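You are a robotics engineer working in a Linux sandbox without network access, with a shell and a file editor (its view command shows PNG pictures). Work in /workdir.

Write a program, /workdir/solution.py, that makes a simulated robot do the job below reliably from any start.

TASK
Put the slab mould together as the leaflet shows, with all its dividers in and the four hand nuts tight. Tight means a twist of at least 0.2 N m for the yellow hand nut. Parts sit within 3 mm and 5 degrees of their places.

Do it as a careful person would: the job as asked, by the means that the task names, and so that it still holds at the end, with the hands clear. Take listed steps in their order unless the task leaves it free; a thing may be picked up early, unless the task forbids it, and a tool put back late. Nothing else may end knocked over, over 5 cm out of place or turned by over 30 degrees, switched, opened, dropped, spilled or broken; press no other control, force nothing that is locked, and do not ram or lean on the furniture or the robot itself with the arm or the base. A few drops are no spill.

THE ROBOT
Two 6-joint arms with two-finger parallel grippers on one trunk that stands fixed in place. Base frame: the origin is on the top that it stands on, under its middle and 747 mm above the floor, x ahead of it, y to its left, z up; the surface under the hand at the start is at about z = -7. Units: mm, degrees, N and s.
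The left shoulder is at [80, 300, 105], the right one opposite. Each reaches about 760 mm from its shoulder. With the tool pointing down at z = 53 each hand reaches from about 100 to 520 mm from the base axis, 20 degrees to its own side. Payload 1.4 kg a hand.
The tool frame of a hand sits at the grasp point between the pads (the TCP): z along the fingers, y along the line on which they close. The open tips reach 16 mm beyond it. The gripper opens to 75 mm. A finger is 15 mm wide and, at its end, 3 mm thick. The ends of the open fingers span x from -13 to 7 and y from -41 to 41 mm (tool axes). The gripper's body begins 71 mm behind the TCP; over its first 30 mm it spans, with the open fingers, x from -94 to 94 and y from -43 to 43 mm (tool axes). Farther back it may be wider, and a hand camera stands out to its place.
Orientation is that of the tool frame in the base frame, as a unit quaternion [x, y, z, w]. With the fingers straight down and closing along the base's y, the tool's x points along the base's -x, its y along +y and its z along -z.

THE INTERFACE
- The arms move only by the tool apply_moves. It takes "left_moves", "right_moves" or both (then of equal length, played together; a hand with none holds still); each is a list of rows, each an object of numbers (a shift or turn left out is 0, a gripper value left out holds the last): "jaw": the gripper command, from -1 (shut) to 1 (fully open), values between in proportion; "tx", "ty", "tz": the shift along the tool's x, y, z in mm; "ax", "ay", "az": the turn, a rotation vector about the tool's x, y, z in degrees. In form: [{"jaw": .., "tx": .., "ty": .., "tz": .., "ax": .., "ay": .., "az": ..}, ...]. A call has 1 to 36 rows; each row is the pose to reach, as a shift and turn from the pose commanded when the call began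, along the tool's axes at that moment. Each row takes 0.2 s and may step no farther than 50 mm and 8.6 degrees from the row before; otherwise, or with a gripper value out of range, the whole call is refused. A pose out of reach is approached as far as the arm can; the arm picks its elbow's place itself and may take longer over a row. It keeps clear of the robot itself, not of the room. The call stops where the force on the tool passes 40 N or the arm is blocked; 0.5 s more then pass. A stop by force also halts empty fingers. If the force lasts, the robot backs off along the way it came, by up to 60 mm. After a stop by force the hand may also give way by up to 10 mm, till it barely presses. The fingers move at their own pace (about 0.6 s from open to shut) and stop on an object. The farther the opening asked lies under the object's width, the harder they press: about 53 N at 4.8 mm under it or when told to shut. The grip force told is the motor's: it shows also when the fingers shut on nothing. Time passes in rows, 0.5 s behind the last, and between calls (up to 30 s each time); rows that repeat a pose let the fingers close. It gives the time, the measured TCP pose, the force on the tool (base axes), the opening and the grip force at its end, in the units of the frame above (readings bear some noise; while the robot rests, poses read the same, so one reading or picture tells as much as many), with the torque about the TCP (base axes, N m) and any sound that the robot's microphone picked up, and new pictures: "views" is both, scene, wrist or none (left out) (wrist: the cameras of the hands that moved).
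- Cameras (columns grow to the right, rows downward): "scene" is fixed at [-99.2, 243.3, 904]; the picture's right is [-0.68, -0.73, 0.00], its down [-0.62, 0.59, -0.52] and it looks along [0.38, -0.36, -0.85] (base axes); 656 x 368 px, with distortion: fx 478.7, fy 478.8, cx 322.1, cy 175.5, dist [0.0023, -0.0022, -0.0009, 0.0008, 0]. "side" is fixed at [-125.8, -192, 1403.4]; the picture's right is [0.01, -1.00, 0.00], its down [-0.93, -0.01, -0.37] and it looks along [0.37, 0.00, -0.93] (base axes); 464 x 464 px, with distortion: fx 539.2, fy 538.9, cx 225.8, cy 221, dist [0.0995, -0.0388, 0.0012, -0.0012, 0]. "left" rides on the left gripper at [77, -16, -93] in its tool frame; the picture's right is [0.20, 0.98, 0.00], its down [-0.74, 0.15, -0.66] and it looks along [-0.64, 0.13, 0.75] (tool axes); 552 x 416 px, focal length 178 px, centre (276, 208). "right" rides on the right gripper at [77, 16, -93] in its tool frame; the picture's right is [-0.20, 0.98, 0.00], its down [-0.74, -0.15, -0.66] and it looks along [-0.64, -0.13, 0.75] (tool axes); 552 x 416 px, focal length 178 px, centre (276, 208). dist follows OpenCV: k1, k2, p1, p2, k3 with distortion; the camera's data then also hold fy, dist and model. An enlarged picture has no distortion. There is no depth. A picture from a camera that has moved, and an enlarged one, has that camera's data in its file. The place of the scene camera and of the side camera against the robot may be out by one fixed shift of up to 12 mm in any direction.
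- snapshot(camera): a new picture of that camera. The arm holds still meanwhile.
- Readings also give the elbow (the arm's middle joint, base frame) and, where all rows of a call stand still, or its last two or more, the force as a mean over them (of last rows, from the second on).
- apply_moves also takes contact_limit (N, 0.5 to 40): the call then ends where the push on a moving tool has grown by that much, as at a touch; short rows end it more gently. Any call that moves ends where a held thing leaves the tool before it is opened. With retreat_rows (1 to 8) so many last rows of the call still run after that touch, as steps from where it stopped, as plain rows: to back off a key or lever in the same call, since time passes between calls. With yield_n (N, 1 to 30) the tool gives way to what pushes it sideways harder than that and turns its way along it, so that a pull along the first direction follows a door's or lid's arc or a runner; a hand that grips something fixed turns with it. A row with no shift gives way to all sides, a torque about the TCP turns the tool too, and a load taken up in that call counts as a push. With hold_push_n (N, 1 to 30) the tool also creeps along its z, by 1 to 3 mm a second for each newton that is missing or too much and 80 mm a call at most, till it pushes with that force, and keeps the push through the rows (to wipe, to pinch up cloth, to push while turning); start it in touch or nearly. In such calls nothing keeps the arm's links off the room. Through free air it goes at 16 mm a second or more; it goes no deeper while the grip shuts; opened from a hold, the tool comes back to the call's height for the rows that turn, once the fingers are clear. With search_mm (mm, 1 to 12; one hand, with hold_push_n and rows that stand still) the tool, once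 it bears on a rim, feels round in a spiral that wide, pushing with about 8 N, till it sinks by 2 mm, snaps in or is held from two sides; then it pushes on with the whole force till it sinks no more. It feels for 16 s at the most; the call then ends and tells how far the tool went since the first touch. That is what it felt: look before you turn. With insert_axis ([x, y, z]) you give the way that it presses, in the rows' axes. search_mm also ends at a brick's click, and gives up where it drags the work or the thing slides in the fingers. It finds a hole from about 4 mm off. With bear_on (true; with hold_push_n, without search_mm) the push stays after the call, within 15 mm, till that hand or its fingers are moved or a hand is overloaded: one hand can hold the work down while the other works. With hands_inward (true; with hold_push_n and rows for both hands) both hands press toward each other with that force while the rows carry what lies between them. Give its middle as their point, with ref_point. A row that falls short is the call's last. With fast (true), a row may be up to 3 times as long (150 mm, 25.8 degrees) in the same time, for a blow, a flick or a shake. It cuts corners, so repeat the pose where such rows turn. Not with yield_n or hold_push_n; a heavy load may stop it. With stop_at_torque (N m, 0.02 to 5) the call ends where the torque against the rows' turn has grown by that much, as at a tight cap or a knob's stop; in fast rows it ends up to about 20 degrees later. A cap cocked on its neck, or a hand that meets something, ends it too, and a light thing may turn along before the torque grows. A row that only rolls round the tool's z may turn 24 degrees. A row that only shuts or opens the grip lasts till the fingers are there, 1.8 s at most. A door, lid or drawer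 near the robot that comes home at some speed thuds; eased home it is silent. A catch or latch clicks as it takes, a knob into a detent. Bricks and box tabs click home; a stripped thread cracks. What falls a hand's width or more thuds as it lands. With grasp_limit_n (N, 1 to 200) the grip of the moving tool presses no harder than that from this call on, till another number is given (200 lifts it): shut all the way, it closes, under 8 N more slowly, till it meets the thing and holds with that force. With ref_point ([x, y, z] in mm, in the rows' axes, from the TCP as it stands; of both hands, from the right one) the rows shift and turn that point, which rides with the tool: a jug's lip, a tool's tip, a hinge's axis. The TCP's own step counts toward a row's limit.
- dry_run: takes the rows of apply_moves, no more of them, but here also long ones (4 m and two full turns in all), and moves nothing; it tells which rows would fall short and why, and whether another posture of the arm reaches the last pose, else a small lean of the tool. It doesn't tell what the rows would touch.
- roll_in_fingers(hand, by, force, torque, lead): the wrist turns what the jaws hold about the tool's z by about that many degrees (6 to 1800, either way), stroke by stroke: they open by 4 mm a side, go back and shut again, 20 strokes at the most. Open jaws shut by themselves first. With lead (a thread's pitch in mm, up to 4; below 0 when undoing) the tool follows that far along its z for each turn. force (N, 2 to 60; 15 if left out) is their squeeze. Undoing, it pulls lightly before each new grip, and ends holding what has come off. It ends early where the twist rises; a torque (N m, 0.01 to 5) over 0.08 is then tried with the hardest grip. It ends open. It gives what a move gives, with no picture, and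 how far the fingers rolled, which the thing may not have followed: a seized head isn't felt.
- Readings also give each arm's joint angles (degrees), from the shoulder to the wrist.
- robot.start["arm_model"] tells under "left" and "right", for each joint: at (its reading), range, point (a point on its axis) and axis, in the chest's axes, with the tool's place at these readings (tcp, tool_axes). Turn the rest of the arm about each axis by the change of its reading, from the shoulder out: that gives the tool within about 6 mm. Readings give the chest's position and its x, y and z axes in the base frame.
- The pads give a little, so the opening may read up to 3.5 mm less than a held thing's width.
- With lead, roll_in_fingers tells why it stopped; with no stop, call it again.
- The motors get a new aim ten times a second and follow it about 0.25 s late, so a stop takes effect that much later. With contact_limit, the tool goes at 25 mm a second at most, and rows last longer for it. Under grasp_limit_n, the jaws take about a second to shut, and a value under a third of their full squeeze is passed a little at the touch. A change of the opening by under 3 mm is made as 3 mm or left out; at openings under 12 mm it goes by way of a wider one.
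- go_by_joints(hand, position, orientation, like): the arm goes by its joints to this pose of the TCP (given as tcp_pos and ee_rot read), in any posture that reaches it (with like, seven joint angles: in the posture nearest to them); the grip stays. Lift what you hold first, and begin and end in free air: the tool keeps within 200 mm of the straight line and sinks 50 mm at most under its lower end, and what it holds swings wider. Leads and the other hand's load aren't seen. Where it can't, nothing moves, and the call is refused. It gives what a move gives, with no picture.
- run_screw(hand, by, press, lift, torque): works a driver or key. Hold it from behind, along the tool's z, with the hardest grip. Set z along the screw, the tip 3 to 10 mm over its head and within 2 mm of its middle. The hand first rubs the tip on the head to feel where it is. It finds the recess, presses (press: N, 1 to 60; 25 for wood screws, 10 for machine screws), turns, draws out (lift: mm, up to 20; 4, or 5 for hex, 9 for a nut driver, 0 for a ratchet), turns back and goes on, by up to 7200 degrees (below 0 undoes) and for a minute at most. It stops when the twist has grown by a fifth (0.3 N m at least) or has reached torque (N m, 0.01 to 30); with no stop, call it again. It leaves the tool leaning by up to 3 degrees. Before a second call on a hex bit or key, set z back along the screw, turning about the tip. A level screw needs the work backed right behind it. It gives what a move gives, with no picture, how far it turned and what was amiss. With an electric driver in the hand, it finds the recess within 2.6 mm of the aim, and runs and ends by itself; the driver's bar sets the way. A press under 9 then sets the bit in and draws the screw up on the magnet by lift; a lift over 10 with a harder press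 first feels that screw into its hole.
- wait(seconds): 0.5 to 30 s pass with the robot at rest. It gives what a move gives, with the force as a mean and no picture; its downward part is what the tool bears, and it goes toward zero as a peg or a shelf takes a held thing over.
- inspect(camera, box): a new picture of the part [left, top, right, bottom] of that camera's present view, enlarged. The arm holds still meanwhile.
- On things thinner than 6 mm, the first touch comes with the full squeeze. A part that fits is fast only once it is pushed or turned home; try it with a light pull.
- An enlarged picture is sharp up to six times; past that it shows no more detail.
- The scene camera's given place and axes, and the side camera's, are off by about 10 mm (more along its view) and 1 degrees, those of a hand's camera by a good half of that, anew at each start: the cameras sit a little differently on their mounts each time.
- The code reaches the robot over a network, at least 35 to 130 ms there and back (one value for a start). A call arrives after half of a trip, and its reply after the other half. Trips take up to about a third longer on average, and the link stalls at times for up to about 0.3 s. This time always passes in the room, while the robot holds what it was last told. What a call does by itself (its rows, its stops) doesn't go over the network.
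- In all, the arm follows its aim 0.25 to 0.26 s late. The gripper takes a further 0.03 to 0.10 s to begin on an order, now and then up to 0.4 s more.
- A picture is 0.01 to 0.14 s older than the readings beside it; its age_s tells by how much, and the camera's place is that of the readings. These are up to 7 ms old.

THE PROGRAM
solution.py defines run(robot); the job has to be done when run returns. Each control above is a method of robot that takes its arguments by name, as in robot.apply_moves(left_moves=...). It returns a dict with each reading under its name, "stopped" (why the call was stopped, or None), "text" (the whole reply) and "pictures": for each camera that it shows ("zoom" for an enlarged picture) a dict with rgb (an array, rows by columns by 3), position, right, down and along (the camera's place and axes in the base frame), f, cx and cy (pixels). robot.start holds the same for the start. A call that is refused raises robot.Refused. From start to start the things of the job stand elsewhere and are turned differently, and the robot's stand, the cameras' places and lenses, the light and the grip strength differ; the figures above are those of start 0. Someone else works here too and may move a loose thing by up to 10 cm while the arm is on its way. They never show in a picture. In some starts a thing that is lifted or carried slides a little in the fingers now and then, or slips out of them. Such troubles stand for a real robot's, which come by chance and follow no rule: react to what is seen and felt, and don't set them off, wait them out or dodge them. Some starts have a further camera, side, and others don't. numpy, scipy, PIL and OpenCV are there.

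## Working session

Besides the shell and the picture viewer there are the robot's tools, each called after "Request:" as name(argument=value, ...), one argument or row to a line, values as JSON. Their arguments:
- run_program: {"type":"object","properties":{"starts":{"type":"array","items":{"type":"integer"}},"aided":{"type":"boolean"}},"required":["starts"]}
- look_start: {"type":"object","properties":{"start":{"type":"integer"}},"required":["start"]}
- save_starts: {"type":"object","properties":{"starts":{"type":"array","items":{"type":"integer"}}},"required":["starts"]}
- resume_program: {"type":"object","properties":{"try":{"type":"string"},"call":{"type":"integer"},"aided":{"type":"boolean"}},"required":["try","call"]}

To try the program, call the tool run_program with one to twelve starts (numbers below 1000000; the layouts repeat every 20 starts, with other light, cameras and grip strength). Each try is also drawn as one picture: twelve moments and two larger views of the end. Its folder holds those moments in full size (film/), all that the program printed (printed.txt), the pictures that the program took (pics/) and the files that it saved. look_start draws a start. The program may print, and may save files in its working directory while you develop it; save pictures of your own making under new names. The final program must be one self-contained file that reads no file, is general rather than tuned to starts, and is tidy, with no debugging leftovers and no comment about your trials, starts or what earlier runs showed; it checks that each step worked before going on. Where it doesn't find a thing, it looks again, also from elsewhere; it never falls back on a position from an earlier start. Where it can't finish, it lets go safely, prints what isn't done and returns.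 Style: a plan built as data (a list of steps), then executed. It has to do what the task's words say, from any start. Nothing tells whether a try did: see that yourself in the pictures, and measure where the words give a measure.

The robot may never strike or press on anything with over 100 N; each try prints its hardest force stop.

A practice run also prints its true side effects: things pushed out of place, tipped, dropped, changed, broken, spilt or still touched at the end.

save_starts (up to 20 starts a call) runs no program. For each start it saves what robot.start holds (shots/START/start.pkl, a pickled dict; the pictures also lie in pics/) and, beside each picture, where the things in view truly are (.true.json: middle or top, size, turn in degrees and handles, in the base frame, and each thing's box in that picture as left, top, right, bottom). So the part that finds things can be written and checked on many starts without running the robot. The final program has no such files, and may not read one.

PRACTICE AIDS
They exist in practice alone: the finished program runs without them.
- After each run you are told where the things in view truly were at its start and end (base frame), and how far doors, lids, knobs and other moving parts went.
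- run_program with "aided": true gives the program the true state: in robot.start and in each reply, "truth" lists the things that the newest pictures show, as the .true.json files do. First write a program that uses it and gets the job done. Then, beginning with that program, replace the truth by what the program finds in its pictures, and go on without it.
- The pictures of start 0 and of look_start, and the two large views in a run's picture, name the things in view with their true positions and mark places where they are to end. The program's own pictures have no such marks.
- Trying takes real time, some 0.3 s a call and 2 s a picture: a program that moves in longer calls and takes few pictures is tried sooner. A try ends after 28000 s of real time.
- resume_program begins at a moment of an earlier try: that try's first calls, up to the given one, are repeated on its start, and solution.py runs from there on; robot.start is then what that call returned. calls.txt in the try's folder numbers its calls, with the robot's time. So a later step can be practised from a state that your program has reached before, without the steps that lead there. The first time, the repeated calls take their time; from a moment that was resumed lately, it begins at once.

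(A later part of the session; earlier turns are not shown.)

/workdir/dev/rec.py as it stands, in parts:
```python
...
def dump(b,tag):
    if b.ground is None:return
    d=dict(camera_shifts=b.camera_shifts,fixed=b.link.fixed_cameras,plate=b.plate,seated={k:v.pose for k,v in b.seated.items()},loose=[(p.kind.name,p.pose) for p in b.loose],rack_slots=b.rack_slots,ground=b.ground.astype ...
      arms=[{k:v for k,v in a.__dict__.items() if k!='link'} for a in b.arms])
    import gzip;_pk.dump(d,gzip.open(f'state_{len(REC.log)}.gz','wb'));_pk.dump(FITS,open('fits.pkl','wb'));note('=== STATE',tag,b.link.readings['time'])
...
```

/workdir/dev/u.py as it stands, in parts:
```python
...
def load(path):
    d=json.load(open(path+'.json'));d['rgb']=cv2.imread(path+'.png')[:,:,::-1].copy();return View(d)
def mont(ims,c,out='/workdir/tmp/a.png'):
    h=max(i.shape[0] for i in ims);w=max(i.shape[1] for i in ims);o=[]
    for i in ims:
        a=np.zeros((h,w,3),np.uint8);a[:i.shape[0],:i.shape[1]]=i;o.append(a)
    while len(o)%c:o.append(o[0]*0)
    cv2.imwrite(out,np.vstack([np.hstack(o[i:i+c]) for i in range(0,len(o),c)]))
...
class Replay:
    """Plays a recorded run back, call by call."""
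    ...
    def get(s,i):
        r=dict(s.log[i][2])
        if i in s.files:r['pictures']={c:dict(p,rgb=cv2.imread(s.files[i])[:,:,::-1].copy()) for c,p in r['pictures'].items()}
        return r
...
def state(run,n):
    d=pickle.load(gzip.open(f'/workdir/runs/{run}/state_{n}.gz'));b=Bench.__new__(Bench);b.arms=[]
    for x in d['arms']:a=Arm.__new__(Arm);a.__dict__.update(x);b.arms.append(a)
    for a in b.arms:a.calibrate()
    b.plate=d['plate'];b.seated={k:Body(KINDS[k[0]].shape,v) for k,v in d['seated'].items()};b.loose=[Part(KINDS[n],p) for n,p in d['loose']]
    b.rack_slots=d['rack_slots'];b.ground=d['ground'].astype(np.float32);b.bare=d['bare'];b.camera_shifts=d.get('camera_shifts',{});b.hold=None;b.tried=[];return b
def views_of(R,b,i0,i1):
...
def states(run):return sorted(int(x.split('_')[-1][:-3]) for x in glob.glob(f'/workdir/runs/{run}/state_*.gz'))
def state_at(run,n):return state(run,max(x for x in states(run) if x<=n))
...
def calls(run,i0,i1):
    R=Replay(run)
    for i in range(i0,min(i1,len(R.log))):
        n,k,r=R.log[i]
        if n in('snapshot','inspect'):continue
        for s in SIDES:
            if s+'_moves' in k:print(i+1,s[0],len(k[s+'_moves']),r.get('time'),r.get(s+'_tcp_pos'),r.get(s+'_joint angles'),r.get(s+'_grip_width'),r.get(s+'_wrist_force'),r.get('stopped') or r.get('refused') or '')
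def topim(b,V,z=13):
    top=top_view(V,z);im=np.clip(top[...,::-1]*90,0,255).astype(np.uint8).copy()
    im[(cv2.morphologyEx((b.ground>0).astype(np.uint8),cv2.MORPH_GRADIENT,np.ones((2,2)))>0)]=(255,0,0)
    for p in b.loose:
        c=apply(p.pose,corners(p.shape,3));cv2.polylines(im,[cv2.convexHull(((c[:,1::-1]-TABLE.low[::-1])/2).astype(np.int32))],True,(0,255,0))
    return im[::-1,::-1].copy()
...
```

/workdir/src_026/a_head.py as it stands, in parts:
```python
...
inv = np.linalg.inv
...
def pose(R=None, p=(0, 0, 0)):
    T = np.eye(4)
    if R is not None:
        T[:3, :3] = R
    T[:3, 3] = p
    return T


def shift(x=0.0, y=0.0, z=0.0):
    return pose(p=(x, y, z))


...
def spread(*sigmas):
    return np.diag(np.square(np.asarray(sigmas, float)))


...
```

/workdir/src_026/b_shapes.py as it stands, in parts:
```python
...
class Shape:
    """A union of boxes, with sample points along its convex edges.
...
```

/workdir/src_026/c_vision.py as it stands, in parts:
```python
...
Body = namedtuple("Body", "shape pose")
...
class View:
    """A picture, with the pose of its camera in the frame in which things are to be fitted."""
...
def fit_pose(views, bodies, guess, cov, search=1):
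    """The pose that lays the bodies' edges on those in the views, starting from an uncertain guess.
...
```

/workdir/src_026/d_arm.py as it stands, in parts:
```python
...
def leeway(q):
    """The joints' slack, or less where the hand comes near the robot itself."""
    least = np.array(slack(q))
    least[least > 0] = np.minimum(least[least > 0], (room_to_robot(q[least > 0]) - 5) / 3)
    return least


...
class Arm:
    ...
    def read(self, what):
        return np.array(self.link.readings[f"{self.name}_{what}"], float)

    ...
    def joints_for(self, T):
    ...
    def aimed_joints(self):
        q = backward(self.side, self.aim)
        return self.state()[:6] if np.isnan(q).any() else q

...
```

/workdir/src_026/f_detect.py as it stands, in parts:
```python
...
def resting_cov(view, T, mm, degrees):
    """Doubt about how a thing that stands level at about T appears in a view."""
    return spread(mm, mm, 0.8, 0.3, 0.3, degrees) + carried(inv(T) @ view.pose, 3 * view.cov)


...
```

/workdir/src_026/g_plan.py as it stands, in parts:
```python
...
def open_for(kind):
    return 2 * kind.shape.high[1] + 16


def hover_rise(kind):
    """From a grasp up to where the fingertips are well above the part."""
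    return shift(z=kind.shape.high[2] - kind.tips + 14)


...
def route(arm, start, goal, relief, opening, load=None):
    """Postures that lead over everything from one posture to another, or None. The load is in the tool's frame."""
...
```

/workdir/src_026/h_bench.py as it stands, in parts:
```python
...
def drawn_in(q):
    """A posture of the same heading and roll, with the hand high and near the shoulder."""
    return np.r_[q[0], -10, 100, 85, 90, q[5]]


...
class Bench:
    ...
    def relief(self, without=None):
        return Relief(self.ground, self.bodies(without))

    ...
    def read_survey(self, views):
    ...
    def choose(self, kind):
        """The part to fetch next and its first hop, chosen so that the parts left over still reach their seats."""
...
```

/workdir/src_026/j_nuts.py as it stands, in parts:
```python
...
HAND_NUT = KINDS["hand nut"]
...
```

View /workdir/tmp/a.png

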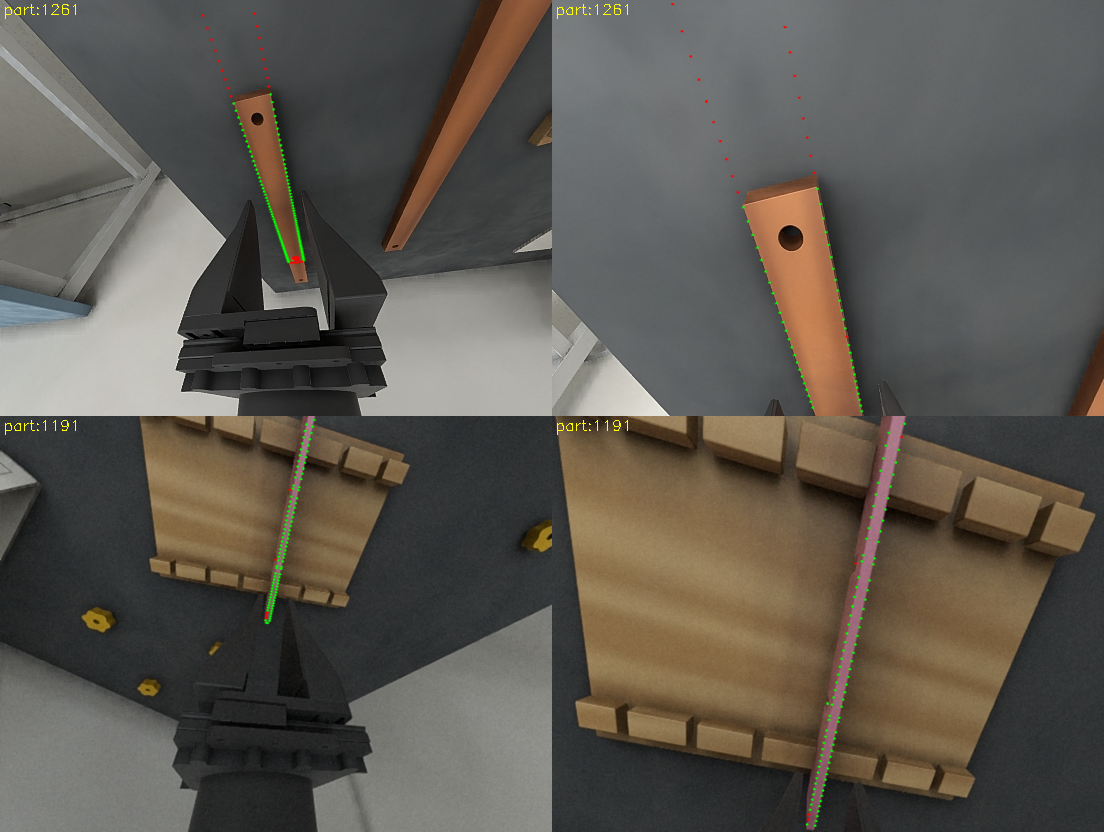

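```bash
cd /workdir && cat > dev/len.py <<'E'
exec(open('/workdir/dev/u.py').read())
def body(s,p):return Body(globals()[s] if isinstance(s,str) else Shape(None,s),p)
runs=sorted(glob.glob('/workdir/runs/02[46]_start*'))[int(sys.argv[1])::2]
rng=np.random.default_rng(0);out=[]
for d in runs:
    run=d.split('/')[-1];R=Replay(run);F=pickle.load(open(d+'/fits.pkl','rb'))
    for f in F:
        if f[1]!='part' or f[4][0][0]=='NUT':continue
        V=[]
        for call,P,sc in f[3]:
            v=View(list(R.get(call)['pictures'].values())[0]);v.pose=P;v.screens=[body(*s) for s in sc];v.cov=spread(.6,.6,.6,.2,.2,.2);V.append(v)
        B=[body(*b) for b in f[4]];X=f[2];t=time.time();o=rng.uniform(-6,6)
        fits=[fit_pose(V,B,X@shift(x+o),resting_cov(V[0],X,3,1.5)) for x in range(-108,109,12)]
        tab=np.array([((inv(X)@g.pose)[0,3],g.support,g.count) for g in fits]);out.append((run,f[0],f[4][0][0],tab))
pickle.dump(out,open(f'/workdir/tmp/len{sys.argv[1]}.pkl','wb'));print(time.time()-t)
E
(OMP_NUM_THREADS=1 python3 dev/len.py 0 & OMP_NUM_THREADS=1 python3 dev/len.py 1; wait); cat > dev/len2.py <<'E'
import pickle,numpy as np
D=sum([pickle.load(open(f'/workdir/tmp/len{i}.pkl','rb')) for i in (0,1)],[])
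for name,sc in (('support',lambda t:t[:,1]*200),('f-m',lambda t:t[:,2]*(2-1/np.maximum(t[:,1],.01))),('f-3m',lambda t:t[:,2]*(4-3/np.maximum(t[:,1],.01))),('f*s2',lambda t:t[:,2]*t[:,1]**2)):
    r=[]
    for run,n,k,t in D:
        s=sc(t);near=np.abs(t[:,0])<7
        if not near.any():r.append((-999,run,n,k,0));continue
        r.append((round(s[near].max()-s[~near].max()),run[4:],n,k,round(t[~near][s[~near].argmax(),0])))
    r.sort();print(name,len(r),np.percentile([x[0] for x in r],[5,10,25,50]),r[:16])
E
python3 dev/len2.py
```

```text
0.451244592666626
0.5058059692382812
support 311 [-7. -2.  7. 17.] [(-49, 'start102', 1261, 'CLAMP_BAR', -86), (-48, 'start98', 826, 'CLAMP_BAR', -39), (-27, 'start98', 823, 'CLAMP_BAR', -108), (-26, 'start108', 910, 'CLAMP_BAR', 60), (-20, 'start106', 771, 'SHORT_DIVIDER', 111), (-20, 'start106', 837, 'SHORT_DIVIDER', 90), (-18, 'start106', 636, 'SHORT_DIVIDER', 98), (-15, 'start83', 432, 'LONG_DIVIDER', -45), (-13, 'start104', 893, 'SHORT_DIVIDER', 71), (-10, 'start84', 454, 'LONG_DIVIDER', -45), (-9, 'start80', 240, 'LONG_WALL', -89), (-7, 'start101', 575, 'LONG_DIVIDER', -88), (-7, 'start102', 586, 'LONG_DIVIDER', -44), (-7, 'start110', 570, 'LONG_DIVIDER', -48), (-7, 'start83', 492, 'LONG_DIVIDER', -89), (-7, 'start84', 394, 'LONG_DIVIDER', -88)]
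f-m 311 [-2.5  8.  28.  61. ] [(-292, 'start98', 823, 'CLAMP_BAR', -105), (-168, 'start102', 1261, 'CLAMP_BAR', -86), (-95, 'start108', 910, 'CLAMP_BAR', 60), (-92, 'start98', 826, 'CLAMP_BAR', -39), (-34, 'start80', 240, 'LONG_WALL', -43), (-31, 'start98', 823, 'CLAMP_BAR', -108), (-18, 'start110', 570, 'LONG_DIVIDER', 40), (-12, 'start83', 432, 'LONG_DIVIDER', -45), (-8, 'start102', 586, 'LONG_DIVIDER', -44), (-8, 'start84', 454, 'LONG_DIVIDER', 43), (-6, 'start88', 422, 'LONG_DIVIDER', -49), (-5, 'start111', 503, 'LONG_DIVIDER', -44), (-5, 'start80', 240, 'LONG_WALL', -59), (-4, 'start102', 1528, 'CLAMP_BAR', 10), (-3, 'start107', 958, 'CLAMP_BAR', 8), (-3, 'start94', 405, 'LONG_DIVIDER', -44)]
f-3m 311 [-24.   -3.   48.5  99. ] [(-892, 'start98', 823, 'CLAMP_BAR', -105), (-268, 'start102', 1261, 'CLAMP_BAR', -86), (-246, 'start98', 826, 'CLAMP_BAR', -39), (-171, 'start108', 910, 'CLAMP_BAR', 60), (-96, 'start80', 240, 'LONG_WALL', -43), (-95, 'start98', 823, 'CLAMP_BAR', -108), (-67, 'start80', 240, 'LONG_WALL', -59), (-64, 'start83', 432, 'LONG_DIVIDER', -45), (-50, 'start108', 501, 'LONG_DIVIDER', -91), (-48, 'start110', 570, 'LONG_DIVIDER', -48), (-46, 'start88', 422, 'LONG_DIVIDER', -49), (-45, 'start101', 575, 'LONG_DIVIDER', -88), (-38, 'start84', 454, 'LONG_DIVIDER', -45), (-34, 'start102', 586, 'LONG_DIVIDER', -44), (-29, 'start101', 488, 'LONG_DIVIDER', 48), (-25, 'start95', 406, 'LONG_DIVIDER', 93)]
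f*s2 311 [-1.5  6.  34.5 65. ] [(-175, 'start102', 1261, 'CLAMP_BAR', -86), (-113, 'start98', 826, 'CLAMP_BAR', -39), (-99, 'start108', 910, 'CLAMP_BAR', 60), (-51, 'start98', 823, 'CLAMP_BAR', -108), (-17, 'start83', 432, 'LONG_DIVIDER', -45), (-13, 'start110', 570, 'LONG_DIVIDER', 40), (-9, 'start102', 586, 'LONG_DIVIDER', -44), (-9, 'start102', 1528, 'CLAMP_BAR', 10), (-7, 'start84', 454, 'LONG_DIVIDER', 43), (-5, 'start107', 958, 'CLAMP_BAR', 8), (-5, 'start111', 503, 'LONG_DIVIDER', -44), (-5, 'start88', 422, 'LONG_DIVIDER', -49), (-2, 'start108', 1003, 'CLAMP_BAR', 13), (-2, 'start111', 1011, 'CLAMP_BAR', -13), (-2, 'start84', 394, 'LONG_DIVIDER', -44), (-2, 'start94', 405, 'LONG_DIVIDER', -44)]
```

```bash
cd /workdir && cat > dev/len2.py <<'E'
import pickle,numpy as np
D=sum([pickle.load(open(f'/workdir/tmp/len{i}.pkl','rb')) for i in (0,1)],[])
for p in (2,3,5):
  for ratio in (1.1,1.2,1.3):
    K={};FA={}
    for run,n,k,t in D:
        s=t[:,2]*t[:,1]**p;near=np.abs(t[:,0])<7
        if not near.any() or (run[4:],n) in(('start102',1261),('start98',826),('start108',910),('start98',823),('start80',240)):continue
        amb=s*ratio>s.max()
        K.setdefault(k,[]).append(np.abs(t[amb,0]).max());FA[k]=FA.get(k,0)+(not (amb&near).any())
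    print(p,ratio,{k:(FA[k],np.percentile(v,[50,90,100]).round().tolist()) for k,v in K.items()})
E
python3 dev/len2.py
```

```text
2 1.1 {'LONG_WALL': (0, [0.0, 0.0, 11.0]), 'SHORT_WALL': (0, [0.0, 0.0, 1.0]), 'LONG_DIVIDER': (2, [39.0, 48.0, 88.0]), 'SHORT_DIVIDER': (0, [0.0, 3.0, 30.0]), 'CLAMP_BAR': (0, [5.0, 11.0, 25.0])}
2 1.2 {'LONG_WALL': (0, [0.0, 1.0, 44.0]), 'SHORT_WALL': (0, [0.0, 0.0, 2.0]), 'LONG_DIVIDER': (0, [44.0, 88.0, 89.0]), 'SHORT_DIVIDER': (0, [0.0, 22.0, 49.0]), 'CLAMP_BAR': (0, [5.0, 15.0, 38.0])}
2 1.3 {'LONG_WALL': (0, [0.0, 3.0, 44.0]), 'SHORT_WALL': (0, [0.0, 1.0, 2.0]), 'LONG_DIVIDER': (0, [45.0, 88.0, 89.0]), 'SHORT_DIVIDER': (0, [0.0, 35.0, 54.0]), 'CLAMP_BAR': (0, [15.0, 25.0, 41.0])}
3 1.1 {'LONG_WALL': (0, [0.0, 0.0, 11.0]), 'SHORT_WALL': (0, [0.0, 0.0, 1.0]), 'LONG_DIVIDER': (3, [20.0, 76.0, 88.0]), 'SHORT_DIVIDER': (0, [0.0, 4.0, 30.0]), 'CLAMP_BAR': (0, [5.0, 11.0, 25.0])}
3 1.2 {'LONG_WALL': (0, [0.0, 0.0, 44.0]), 'SHORT_WALL': (0, [0.0, 0.0, 2.0]), 'LONG_DIVIDER': (1, [44.0, 88.0, 89.0]), 'SHORT_DIVIDER': (0, [0.0, 12.0, 49.0]), 'CLAMP_BAR': (0, [5.0, 12.0, 35.0])}
3 1.3 {'LONG_WALL': (0, [0.0, 2.0, 44.0]), 'SHORT_WALL': (0, [0.0, 0.0, 2.0]), 'LONG_DIVIDER': (0, [44.0, 88.0, 89.0]), 'SHORT_DIVIDER': (0, [0.0, 27.0, 86.0]), 'CLAMP_BAR': (0, [5.0, 15.0, 40.0])}
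5 1.1 {'LONG_WALL': (0, [0.0, 0.0, 11.0]), 'SHORT_WALL': (0, [0.0, 0.0, 1.0]), 'LONG_DIVIDER': (8, [4.0, 88.0, 89.0]), 'SHORT_DIVIDER': (0, [0.0, 5.0, 90.0]), 'CLAMP_BAR': (1, [4.0, 9.0, 25.0])}
5 1.2 {'LONG_WALL': (0, [0.0, 0.0, 11.0]), 'SHORT_WALL': (0, [0.0, 0.0, 1.0]), 'LONG_DIVIDER': (4, [43.0, 88.0, 89.0]), 'SHORT_DIVIDER': (0, [0.0, 9.0, 90.0]), 'CLAMP_BAR': (0, [5.0, 12.0, 35.0])}
5 1.3 {'LONG_WALL': (0, [0.0, 0.0, 44.0]), 'SHORT_WALL': (0, [0.0, 0.0, 2.0]), 'LONG_DIVIDER': (2, [44.0, 88.0, 89.0]), 'SHORT_DIVIDER': (0, [0.0, 20.0, 99.0]), 'CLAMP_BAR': (0, [5.0, 12.0, 35.0])}
```

```bash
cd /workdir && grep -n "hop\|TROUBLE\|set down\|gripped\| part " runs/026_start105/notes.txt | awk -F'[: ]' '$2>1100' | cut -c1-150 | sed 's/ sd \[[^]]*\]//; s/  */ /g' | head -70; cat dev/pert.py dev/pl.py
```

```text
548:1161 hop hand nut left [ -3.73 0. 19.52 0. -22. 0. ] 0 [ 229.44 -155.5 72. ]
549:1165 part sup 0.96 n 196 [ 1.12 -1.05 0.89 0.17 -0.27 0.11]
550:1169 gripped 24.2 [ 0.47 0. -0.81 0. -0.13 0. ]
573:1207 hop hand nut left [ -3.73 0. 19.52 0. -22. 0. ] None [230. -50. 0.]
574:1212 part sup 0.94 n 192 [ 1.64 -1.1 1.34 0.1 -0.36 0.37]
575:1217 gripped 24.5 [ 1.1 0. 2.62 0. -0.23 0. ]
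576:1221 set down [ 0.71 -0.67 1.26 0.06 -0.18 -0.03]
577:1224 hop hand nut right [-0.6 -1.04 17.5 0. -0. 60. ] 3 [ 392.23 -439.63 72. ]
578:1229 part sup 1.00 n 201 [-2.87 -1.65 0.73 0.09 0.01 0.34]
579:1234 gripped 24.2 [ 0.03 0.06 -0.2 0.07 -0.04 0. ]
602:1271 ! TROUBLE 1352.7 no way was found to bring a hand nut to its seat
605:1357 ! TROUBLE 1451.5 no way was found to bring a hand nut to its seat
608:1448 ! TROUBLE 1554.0 no way was found to bring a hand nut to its seat
611:1539 ! TROUBLE 1656.6 no way was found to bring a hand nut to its seat
614:1626 hop hand nut right [-0.6 -1.04 17.5 0. -0. 60. ] 1 [ 402.22 -161.67 72. ]
615:1630 part sup 0.99 n 199 [-0.41 -1.94 0.93 -0.01 -0.09 -0.19]
616:1635 gripped 24.2 [-0.76 -1.32 0.44 -0.05 0.03 0. ]
639:1671 hop tighten nut right [-1.2 0. 17.5 0. -0. 0. ] 180.0
686:1794 hop tighten nut right [-2.04 0. 18.42 0. -7. 0. ] 180.0
732:1909 hop tighten nut right [-2.04 0. 18.42 0. -7. 0. ] 180.0
778:2026 hop tighten nut right [-1.2 0. 17.5 0. -0. 0. ] 180.0
825:2146 hop tighten nut right [-1.2 0. 17.5 0. -0. 0. ] 180.0
841:2174 hop tighten nut right [-2.04 0. 18.42 0. -7. 0. ] 180.0
857:2203 hop tighten nut right [-1.2 0. 17.5 0. -0. 0. ] 180.0
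873:2232 hop tighten nut right [-2.04 0. 18.42 0. -7. 0. ] 180.0
import sys;half=int(sys.argv[1]);seeds=[int(s) for s in sys.argv[2].split(',')];sel=sys.argv[3:];__name__='x'
exec(open('/workdir/dev/pl.py').read())
# perturbs joint offsets and the stand of the robot against the table
def home(a):return (forward(a.side,HOME+a.errors[6:12])-forward(a.side,HOME))[:3,3]
def perturbed(run,seed):
    b=bench_for(run);rng=np.random.default_rng(seed*100+ALL.index(run))
    if seed:
      d=rng.uniform(-1,1,3)*(4,4,8)
      for a in b.arms:
        a.errors=a.errors.copy();h=home(a);a.errors[6:12]=rng.normal(size=6)*(.5,.3,.4,2.8,1.7,3);a.errors[:3]+=d+h-home(a)
    return b
if half<2:
 for run in (sel or ALL[half::2]):
  for seed in seeds:
    b=perturbed(run,seed);t=time.time()
    print(run[4:],seed,*plan_all(b,quiet=seed>0),round(time.time()-t),'s',flush=True)
exec(open('/workdir/dev/u.py').read())
import os
def note(*a):pass
def first_state(run):return sorted(int(x.split('_')[-1][:-3]) for x in glob.glob(f'runs/{run}/state_*.gz'))[0]
def survey_of(run):
    if run<'012':
        R,S,arms,V=survey(run);b=Bench.__new__(Bench);b.arms=list(arms.values());b.plate=S['plate']
    else:
        n=first_state(run);b=state(run,n);V=views_of(Replay(run),b,0,n)[-40:]
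    b.seated={};b.rack_slots=[];b.tried=[];b.loose=[];return b,V
def bench_for(run):
    f=f'tmp/bench_{run}.pkl'
    if not os.path.exists(f):
        b,V=survey_of(run);b.read_survey(V)
        pickle.dump(([{k:v for k,v in a.__dict__.items() if k!='link'} for a in b.arms],b.plate,[(p.kind.name,p.pose) for p in b.loose],b.rack_slots,b.ground,b.bare),open(f,'wb'))
    b=Bench.__new__(Bench);b.seated={};b.tried=[];b.arms=[]
    A,b.plate,l,b.rack_slots,b.ground,b.bare=pickle.load(open(f,'rb'));b.loose=[Part(KINDS[n],p) for n,p in l]
    for x in A:a=Arm.__new__(Arm);a.__dict__.update(x);b.arms.append(a)
    return b
def desc(h):
    yaw,lean,pitch=Rotation.from_matrix(h.grasp[:3,:3]).as_euler('ZXY',degrees=True)
    return f"{h.arm.name[0]}{wrap(180-pitch):.0f}"+(f"@{norm(h.grasp[:2,3]):.0f}" if 9<norm(h.grasp[:2,3]) else '')+('' if h.seat is not None else f">({h.goal[0,3]:.0f},{h.goal[1,3]:.0f})")
def plan_all(b,quiet=False):
    o=[]
    for k in KINDS.values():
        while b.free_seats(k):
            try:p,hops=b.choose(k)
            except Trouble as e:
                p=[p for p in b.loose if p.kind is k][0];seat=b.free_seats(k)[0];o.append(f'FAIL:{k.name}{p.pose[:3,3].round()}')
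            else:
                seat=hops[-1].seat;sk=bool(np.abs(hops[0].start-p.pose).max()>1e-3)
                if not quiet or sk:o.append(sk*f'SKEW{rotvec(inv(p.pose)@hops[0].start).round()}'+''.join(map(desc,hops)))
            b.loose.remove(p);b.seated[k.name,seat]=Body(k.shape,k.seats[seat])
        if not quiet:o.append('|')
    return o
ALL='011_start0 018_start41 011_start2 018_start43 010_start4 010_start5 011_start6 018_start47 011_start8 018_start49 018_start50 018_start51 011_start12 018_start53 011_start14 010_start15 011_start16 011_start17 010_start18 018_start59'.split()
if __name__=='__main__':
  for run in (ALL[int(sys.argv[1])::2] if len(sys.argv[1])==1 else sys.argv[1:]):
    b=bench_for(run);t=time.time();print(run[4:],len(b.loose),'edge',TABLE.xy[(b.ground[:,750]<200).nonzero()[0].max(),0,0],*plan_all(b),round(time.time()-t),'s',flush=True)
```

```bash
cd /workdir && grep -n "hop\|TROUBLE\|set down\|gripped\| part " runs/026_start105/notes.txt | awk -F'[: ]' '$2>950 && $2<1165' | cut -c1-150 | sed 's/ sd \[[^]]*\]//; s/  */ /g'; cat > /tmp/t.py <<'E'
exec(open('/workdir/dev/u.py').read())
run='026_start105';print(states(run))
for n in states(run):
    if 950<n<1700:print(n,[p.pose[:3,3].round() for p in state(run,n).loose])
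b=state_at(run,1271);R=Replay(run);ims=[]
for n in (1161,1357,1626):
    V=views_of(R,b,n-100,n)[-40:];b.loose=[];b.read_survey(V);print([p.pose[:3,3] for p in b.loose]);ims.append(cv2.resize(topim(b,V)[:,250:750],None,fx=1.3,fy=1.3))
mont(ims,3)
calls(run,1060,1082)
E
python3 /tmp/t.py
```

```text
478:957 hop clamp bar right [ 0. 0. 17.5 0. -0. 180. ] 1 [ 397.58 -300.73 60. ]
479:962 part sup 0.99 n 207 [ 0.62 0.26 1.3 -0.05 -0.22 -0.11]
480:967 gripped 21.1 [ 3.37 0. 1.47 -0. 0.12 0. ]
517:1024 hop hand nut right [-2.04 0. 18.42 0. -7. 0. ] 2 [ 220. -433.27 72. ]
518:1029 part sup 1.00 n 201 [-0.72 0.7 1.15 0.07 -0.17 0.49]
519:1033 gripped 24.5 [-0.06 -0. -0.22 0. -0.07 -0. ]
542:1069 hop hand nut right [ 0.6 -1.04 17.5 0. -0. 120. ] 3 [ 392.54 -440.02 72. ]
543:1069 ! TROUBLE 1086.1 no clear way for the right arm
548:1161 hop hand nut left [ -3.73 0. 19.52 0. -22. 0. ] 0 [ 229.44 -155.5 72. ]
[192, 261, 333, 400, 467, 535, 623, 690, 758, 824, 892, 957, 1024, 1069, 1207, 1271, 1671, 1794, 1909, 2026, 2146, 2174, 2203, 2232, 2261, 2262]
957 [array([ 255., -761.,    0.]), array([512., 173.,   0.]), array([ 469., -147.,    0.]), array([579., 153.,   0.]), array([189., 114.,   0.])]
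1024 [array([512., 173.,   0.]), array([ 469., -147.,    0.]), array([579., 153.,   0.]), array([189., 114.,   0.])]
1069 [array([512., 173.,   0.]), array([ 469., -147.,    0.]), array([579., 153.,   0.])]
1207 [array([577., 155.,   0.]), array([ 470., -146.,    0.])]
1271 [array([ 470., -146.,    0.])]
1671 []
[array([512.21, 172.52,   0.  ])]
[array([ 468.05, -145.31,    0.  ])]
[array([ 468.42, -144.79,    0.  ])]
1070 l 1 1093.1 [126.9, 502.1, 184.6] [-59.9, -19.9, 0.0, 107.8, 85.3, 90.1, -99.4] 13.9 [0.1, 1.4, 0.8] 
1071 r 1 1093.9 [210.7, -406.9, 116.0] [-42.5, -18.8, 0.0, 121.3, 82.4, 96.0, 113.0] 41.2 [1.7, -0.8, -0.2] 
1072 r 2 1094.9 [209.1, -406.2, 123.2] [-42.7, -18.8, 0.0, 119.8, 84.3, 96.0, 112.9] 41.2 [-0.3, 1.6, -1.1] 
1073 r 29 1101.4 [126.4, -504.0, 185.4] [-60.2, -19.7, 0.0, 107.5, 85.3, 90.1, -100.2] 41.2 [0.6, -1.0, 0.4] 
1074 l 17 1105.4 [72.7, 443.4, 167.6] [-84.7, -22.0, 0.0, 111.8, 85.0, 90.1, -0.2] 13.9 [1.8, 2.1, 2.0] 
1079 l 8 1110.2 [177.1, 382.0, 167.4] [-35.1, -21.7, 0.0, 111.6, 85.4, 90.0, 0.3] 13.9 [0.1, 0.0, -0.2] 
```

View /workdir/tmp/a.png

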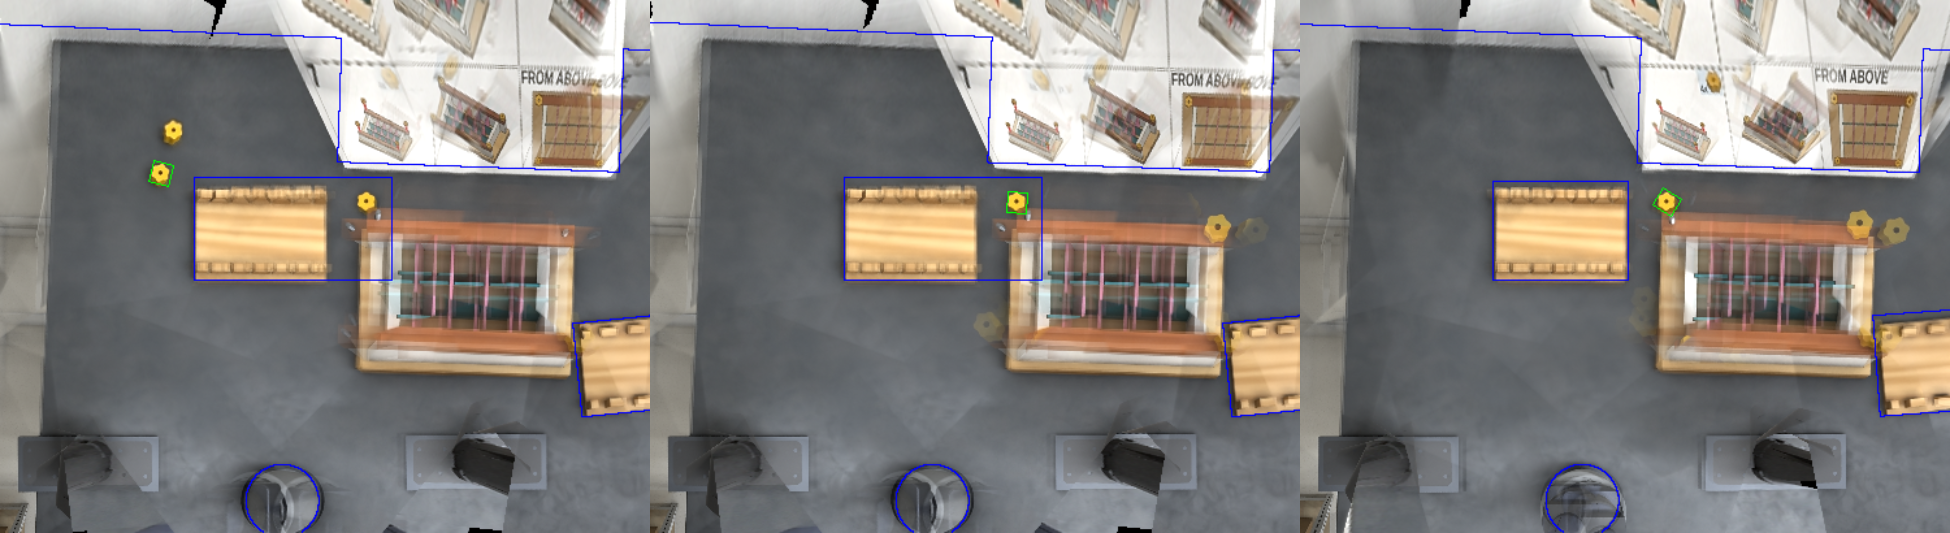

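```bash
cd /workdir && cat > /tmp/t.py <<'E'
exec(open('/workdir/dev/u.py').read())
run='026_start105';b=state(run,1069);R=Replay(run);views_of(R,b,1069,1069)
part,hops=b.choose(HAND_NUT);h=hops[0];arm=h.arm;arm.jaw=open_for(HAND_NUT)
goal=arm.joints_for(hover_rise(HAND_NUT)@part.pose@h.grasp);start=arm.aimed_joints();print(start,goal,leeway(np.array([start,goal])))
kc=keeps_clear
def keeps_clear(g,a,n=True):
    r=kc(g,a,n)
    if not r:print(a,g.round())
    return r
for a,c in ((start,goal),(drawn_in(goal),goal)):
    print(route(arm,a,c,b.relief(),arm.jaw))
E
python3 /tmp/t.py
```

```text
[-42.06 -18.52 120.97  82.45  96.   112.92] [ 28.11  40.65  69.52  71.82  90.16 -92.54] [ 3.08 14.68]
1 [ 8.  8.  8.  8.  8.  7.  6.  5.  5.  4.  3. 17. 16. 15. 19. 28. 30. 30. 31. 31. 31. 30. 30. 30. 29. 29. 29. 30. 30. 30. 30. 30. 30. 30. 30. 30. 29. 29. 29. 30. 30. 30.
 30. 30. 19. 19. 18. 18. 17. 17. 17. 18. 18. 18. 18. 18. 18. 18. 18. 18. 17. 17. 17. 17. 17. 17. 17. 17. 17. 17. 17.  8.  8.  8.  7. -3.  2.  4.  5. -5. -3.]
1 [  8.  12.  13.  14.  14.  15.  16.  17.  17.  18.  33.  34.  37.  37.  37.  37.  37.  38.  38.  38.  38.  38.  37.  37.  37.  37.  37.  38.  38.  38.  38.  50.  50.
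  50.  50.  50.  49.  49.  49.  50.  50.  50.  50.  64.  51.  51.  50.  50.  49.  49.  49.  50.  50.  39.  39.  39.  39.  38.  38.  38.  37.  37.  37.  37.  37.  37.
  37.  37.  37.  37.  37.  37.  37.  37.  20.  11.   3.  -6. -15. -15. -10.  -8.  -5.  -3.]
1 [ 8.  8. 10. 11. 12. 13. 13. 14. 29. 40. 42. 41. 40. 39. 39. 40. 40. 40. 40. 40. 40. 40. 29. 28. 27. 27. 27. 28. 28. 28. 28. 28. 28. 28. 28. 28. 27. 27. 27. 27. 28. 28.
 28. 28. 28. 28. 28. 27. 27. 27. 27. 27. 27. 27. 27. 27. 27. 27. 27. 27. 27. 27. 27. 27. 27. 27. 27. 27. 27. 27. 27. 18. 18. 18.  8. -1. -2.  2.  4. -6. -5. -3.]
1 [  8.  12.  16.  17.  19.  20.  22.  23.  24.  25.  41.  42.  45.  46.  47.  47.  47.  47.  47.  47.  47.  47.  47.  47.  47.  47.  47.  47.  47.  47.  48.  48.  48.
  48.  48.  47.  47.  47.  47.  47.  48.  48.  48.  48.  48.  48.  48.  48.  55.  60.  59.  60.  60.  61.  61.  61.  61.  61.  61.  61.  60.  60.  59.  47.  47.  47.
  47.  46.  46.  45.  45.  44.  43.  42.  41.  33.  15.   6.  -3. -12. -13. -23.  -6.  -5.  -3.]
1 [ 8.  8. 10. 12. 13. 14. 29. 41. 41. 40. 38. 35. 32. 37. 18.  9.  9. 10. 10. 11. 11. 19. 19. 11. 10.  9. 10. 10. 18. 18. 18. 18. 18. 18. 18. 44. 67. 89. 89. 89. 89. 89.
 89. 89. 89. 89. 89. 89. 89. 89. 67. 67. 55. 55. 43. 43. 43. 31. 31. 17. 17. 17. 17. 17. 17. 17. 17. 17. 17. 17. 17. 17.  8.  8.  7. -3.  2.  4.  5. -5. -3.]
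1 [ 8.  8.  7.  5.  2.  3.  3.  4.  4.  5.  6. 22. 22. 25. 25. 25. 26. 26. 26. 26. 27. 27. 27. 27. 28. 28. 28. 28. 28. 28. 29. 29. 29. 29. 28. 28. 28. 28. 28. 27. 27. 27.
 28. 28. 29. 29. 29. 29. 29. 29. 29. 29. 29. 29. 41. 40. 40. 40. 39. 40. 41. 41. 42. 42. 42. 43. 43. 43. 43. 43. 31. 30. 30. 29. 29. 28. 18. 19. 29. 29. 19. 18.  8. -1.
 -2.  2.  4. -6. -5. -3.]
None
1 [106. 100.  94.  88.  81.  76.  70.  63.  49.  43.  36.  21.  14.  13.  12.  17.   9.   9.   8.   8.   7.  -3.   2.   4.   5.  -5.  -3.]
1 [106. 100.  94.  88.  81.  73.  65.  57.  55.  52.  49.  50.  40.  39.  31.  31.  30.  37.  37.  37.  20.  11.   3.  -6. -15. -15. -10.  -8.  -5.  -3.]
1 [106. 100.  99.  97.  94.  92.  89.  78.  74.  61.  56.  51.  45.  45.  41.  28.  23.  18.  18.  27.  18.  18.   8.  -1.  -2.   2.   4.  -6.  -5.  -3.]
1 [106. 100.  97.  94.  90.  74.  69.  58.  47.  48.  60.  59.  60.  60.  59.  60.  61.  61.  49.  48.  48.  38.  36.  34.  41.  33.  15.   6.  -3. -12. -13. -23.  -6.
  -5.  -3.]
1 [106. 100. 100. 100. 100.  98.  90.  88.  77.  73.  69.  69.  66.  52.  47.  42.  45.  62.  66.  69.  55.  31.  17.   8.   7.  -3.   2.   4.   5.  -5.  -3.]
1 [106. 100. 101. 101.  96.  88.  82.  76.  70.  63.  57.  52.  46.  40.  34.  39.  40.  40.  40.  40.  39.  40.  41.  42.  31.  30.  29.  18.  19.  29.  29.  19.  18.
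   8.  -1.  -2.   2.   4.  -6.  -5.  -3.]
None
```

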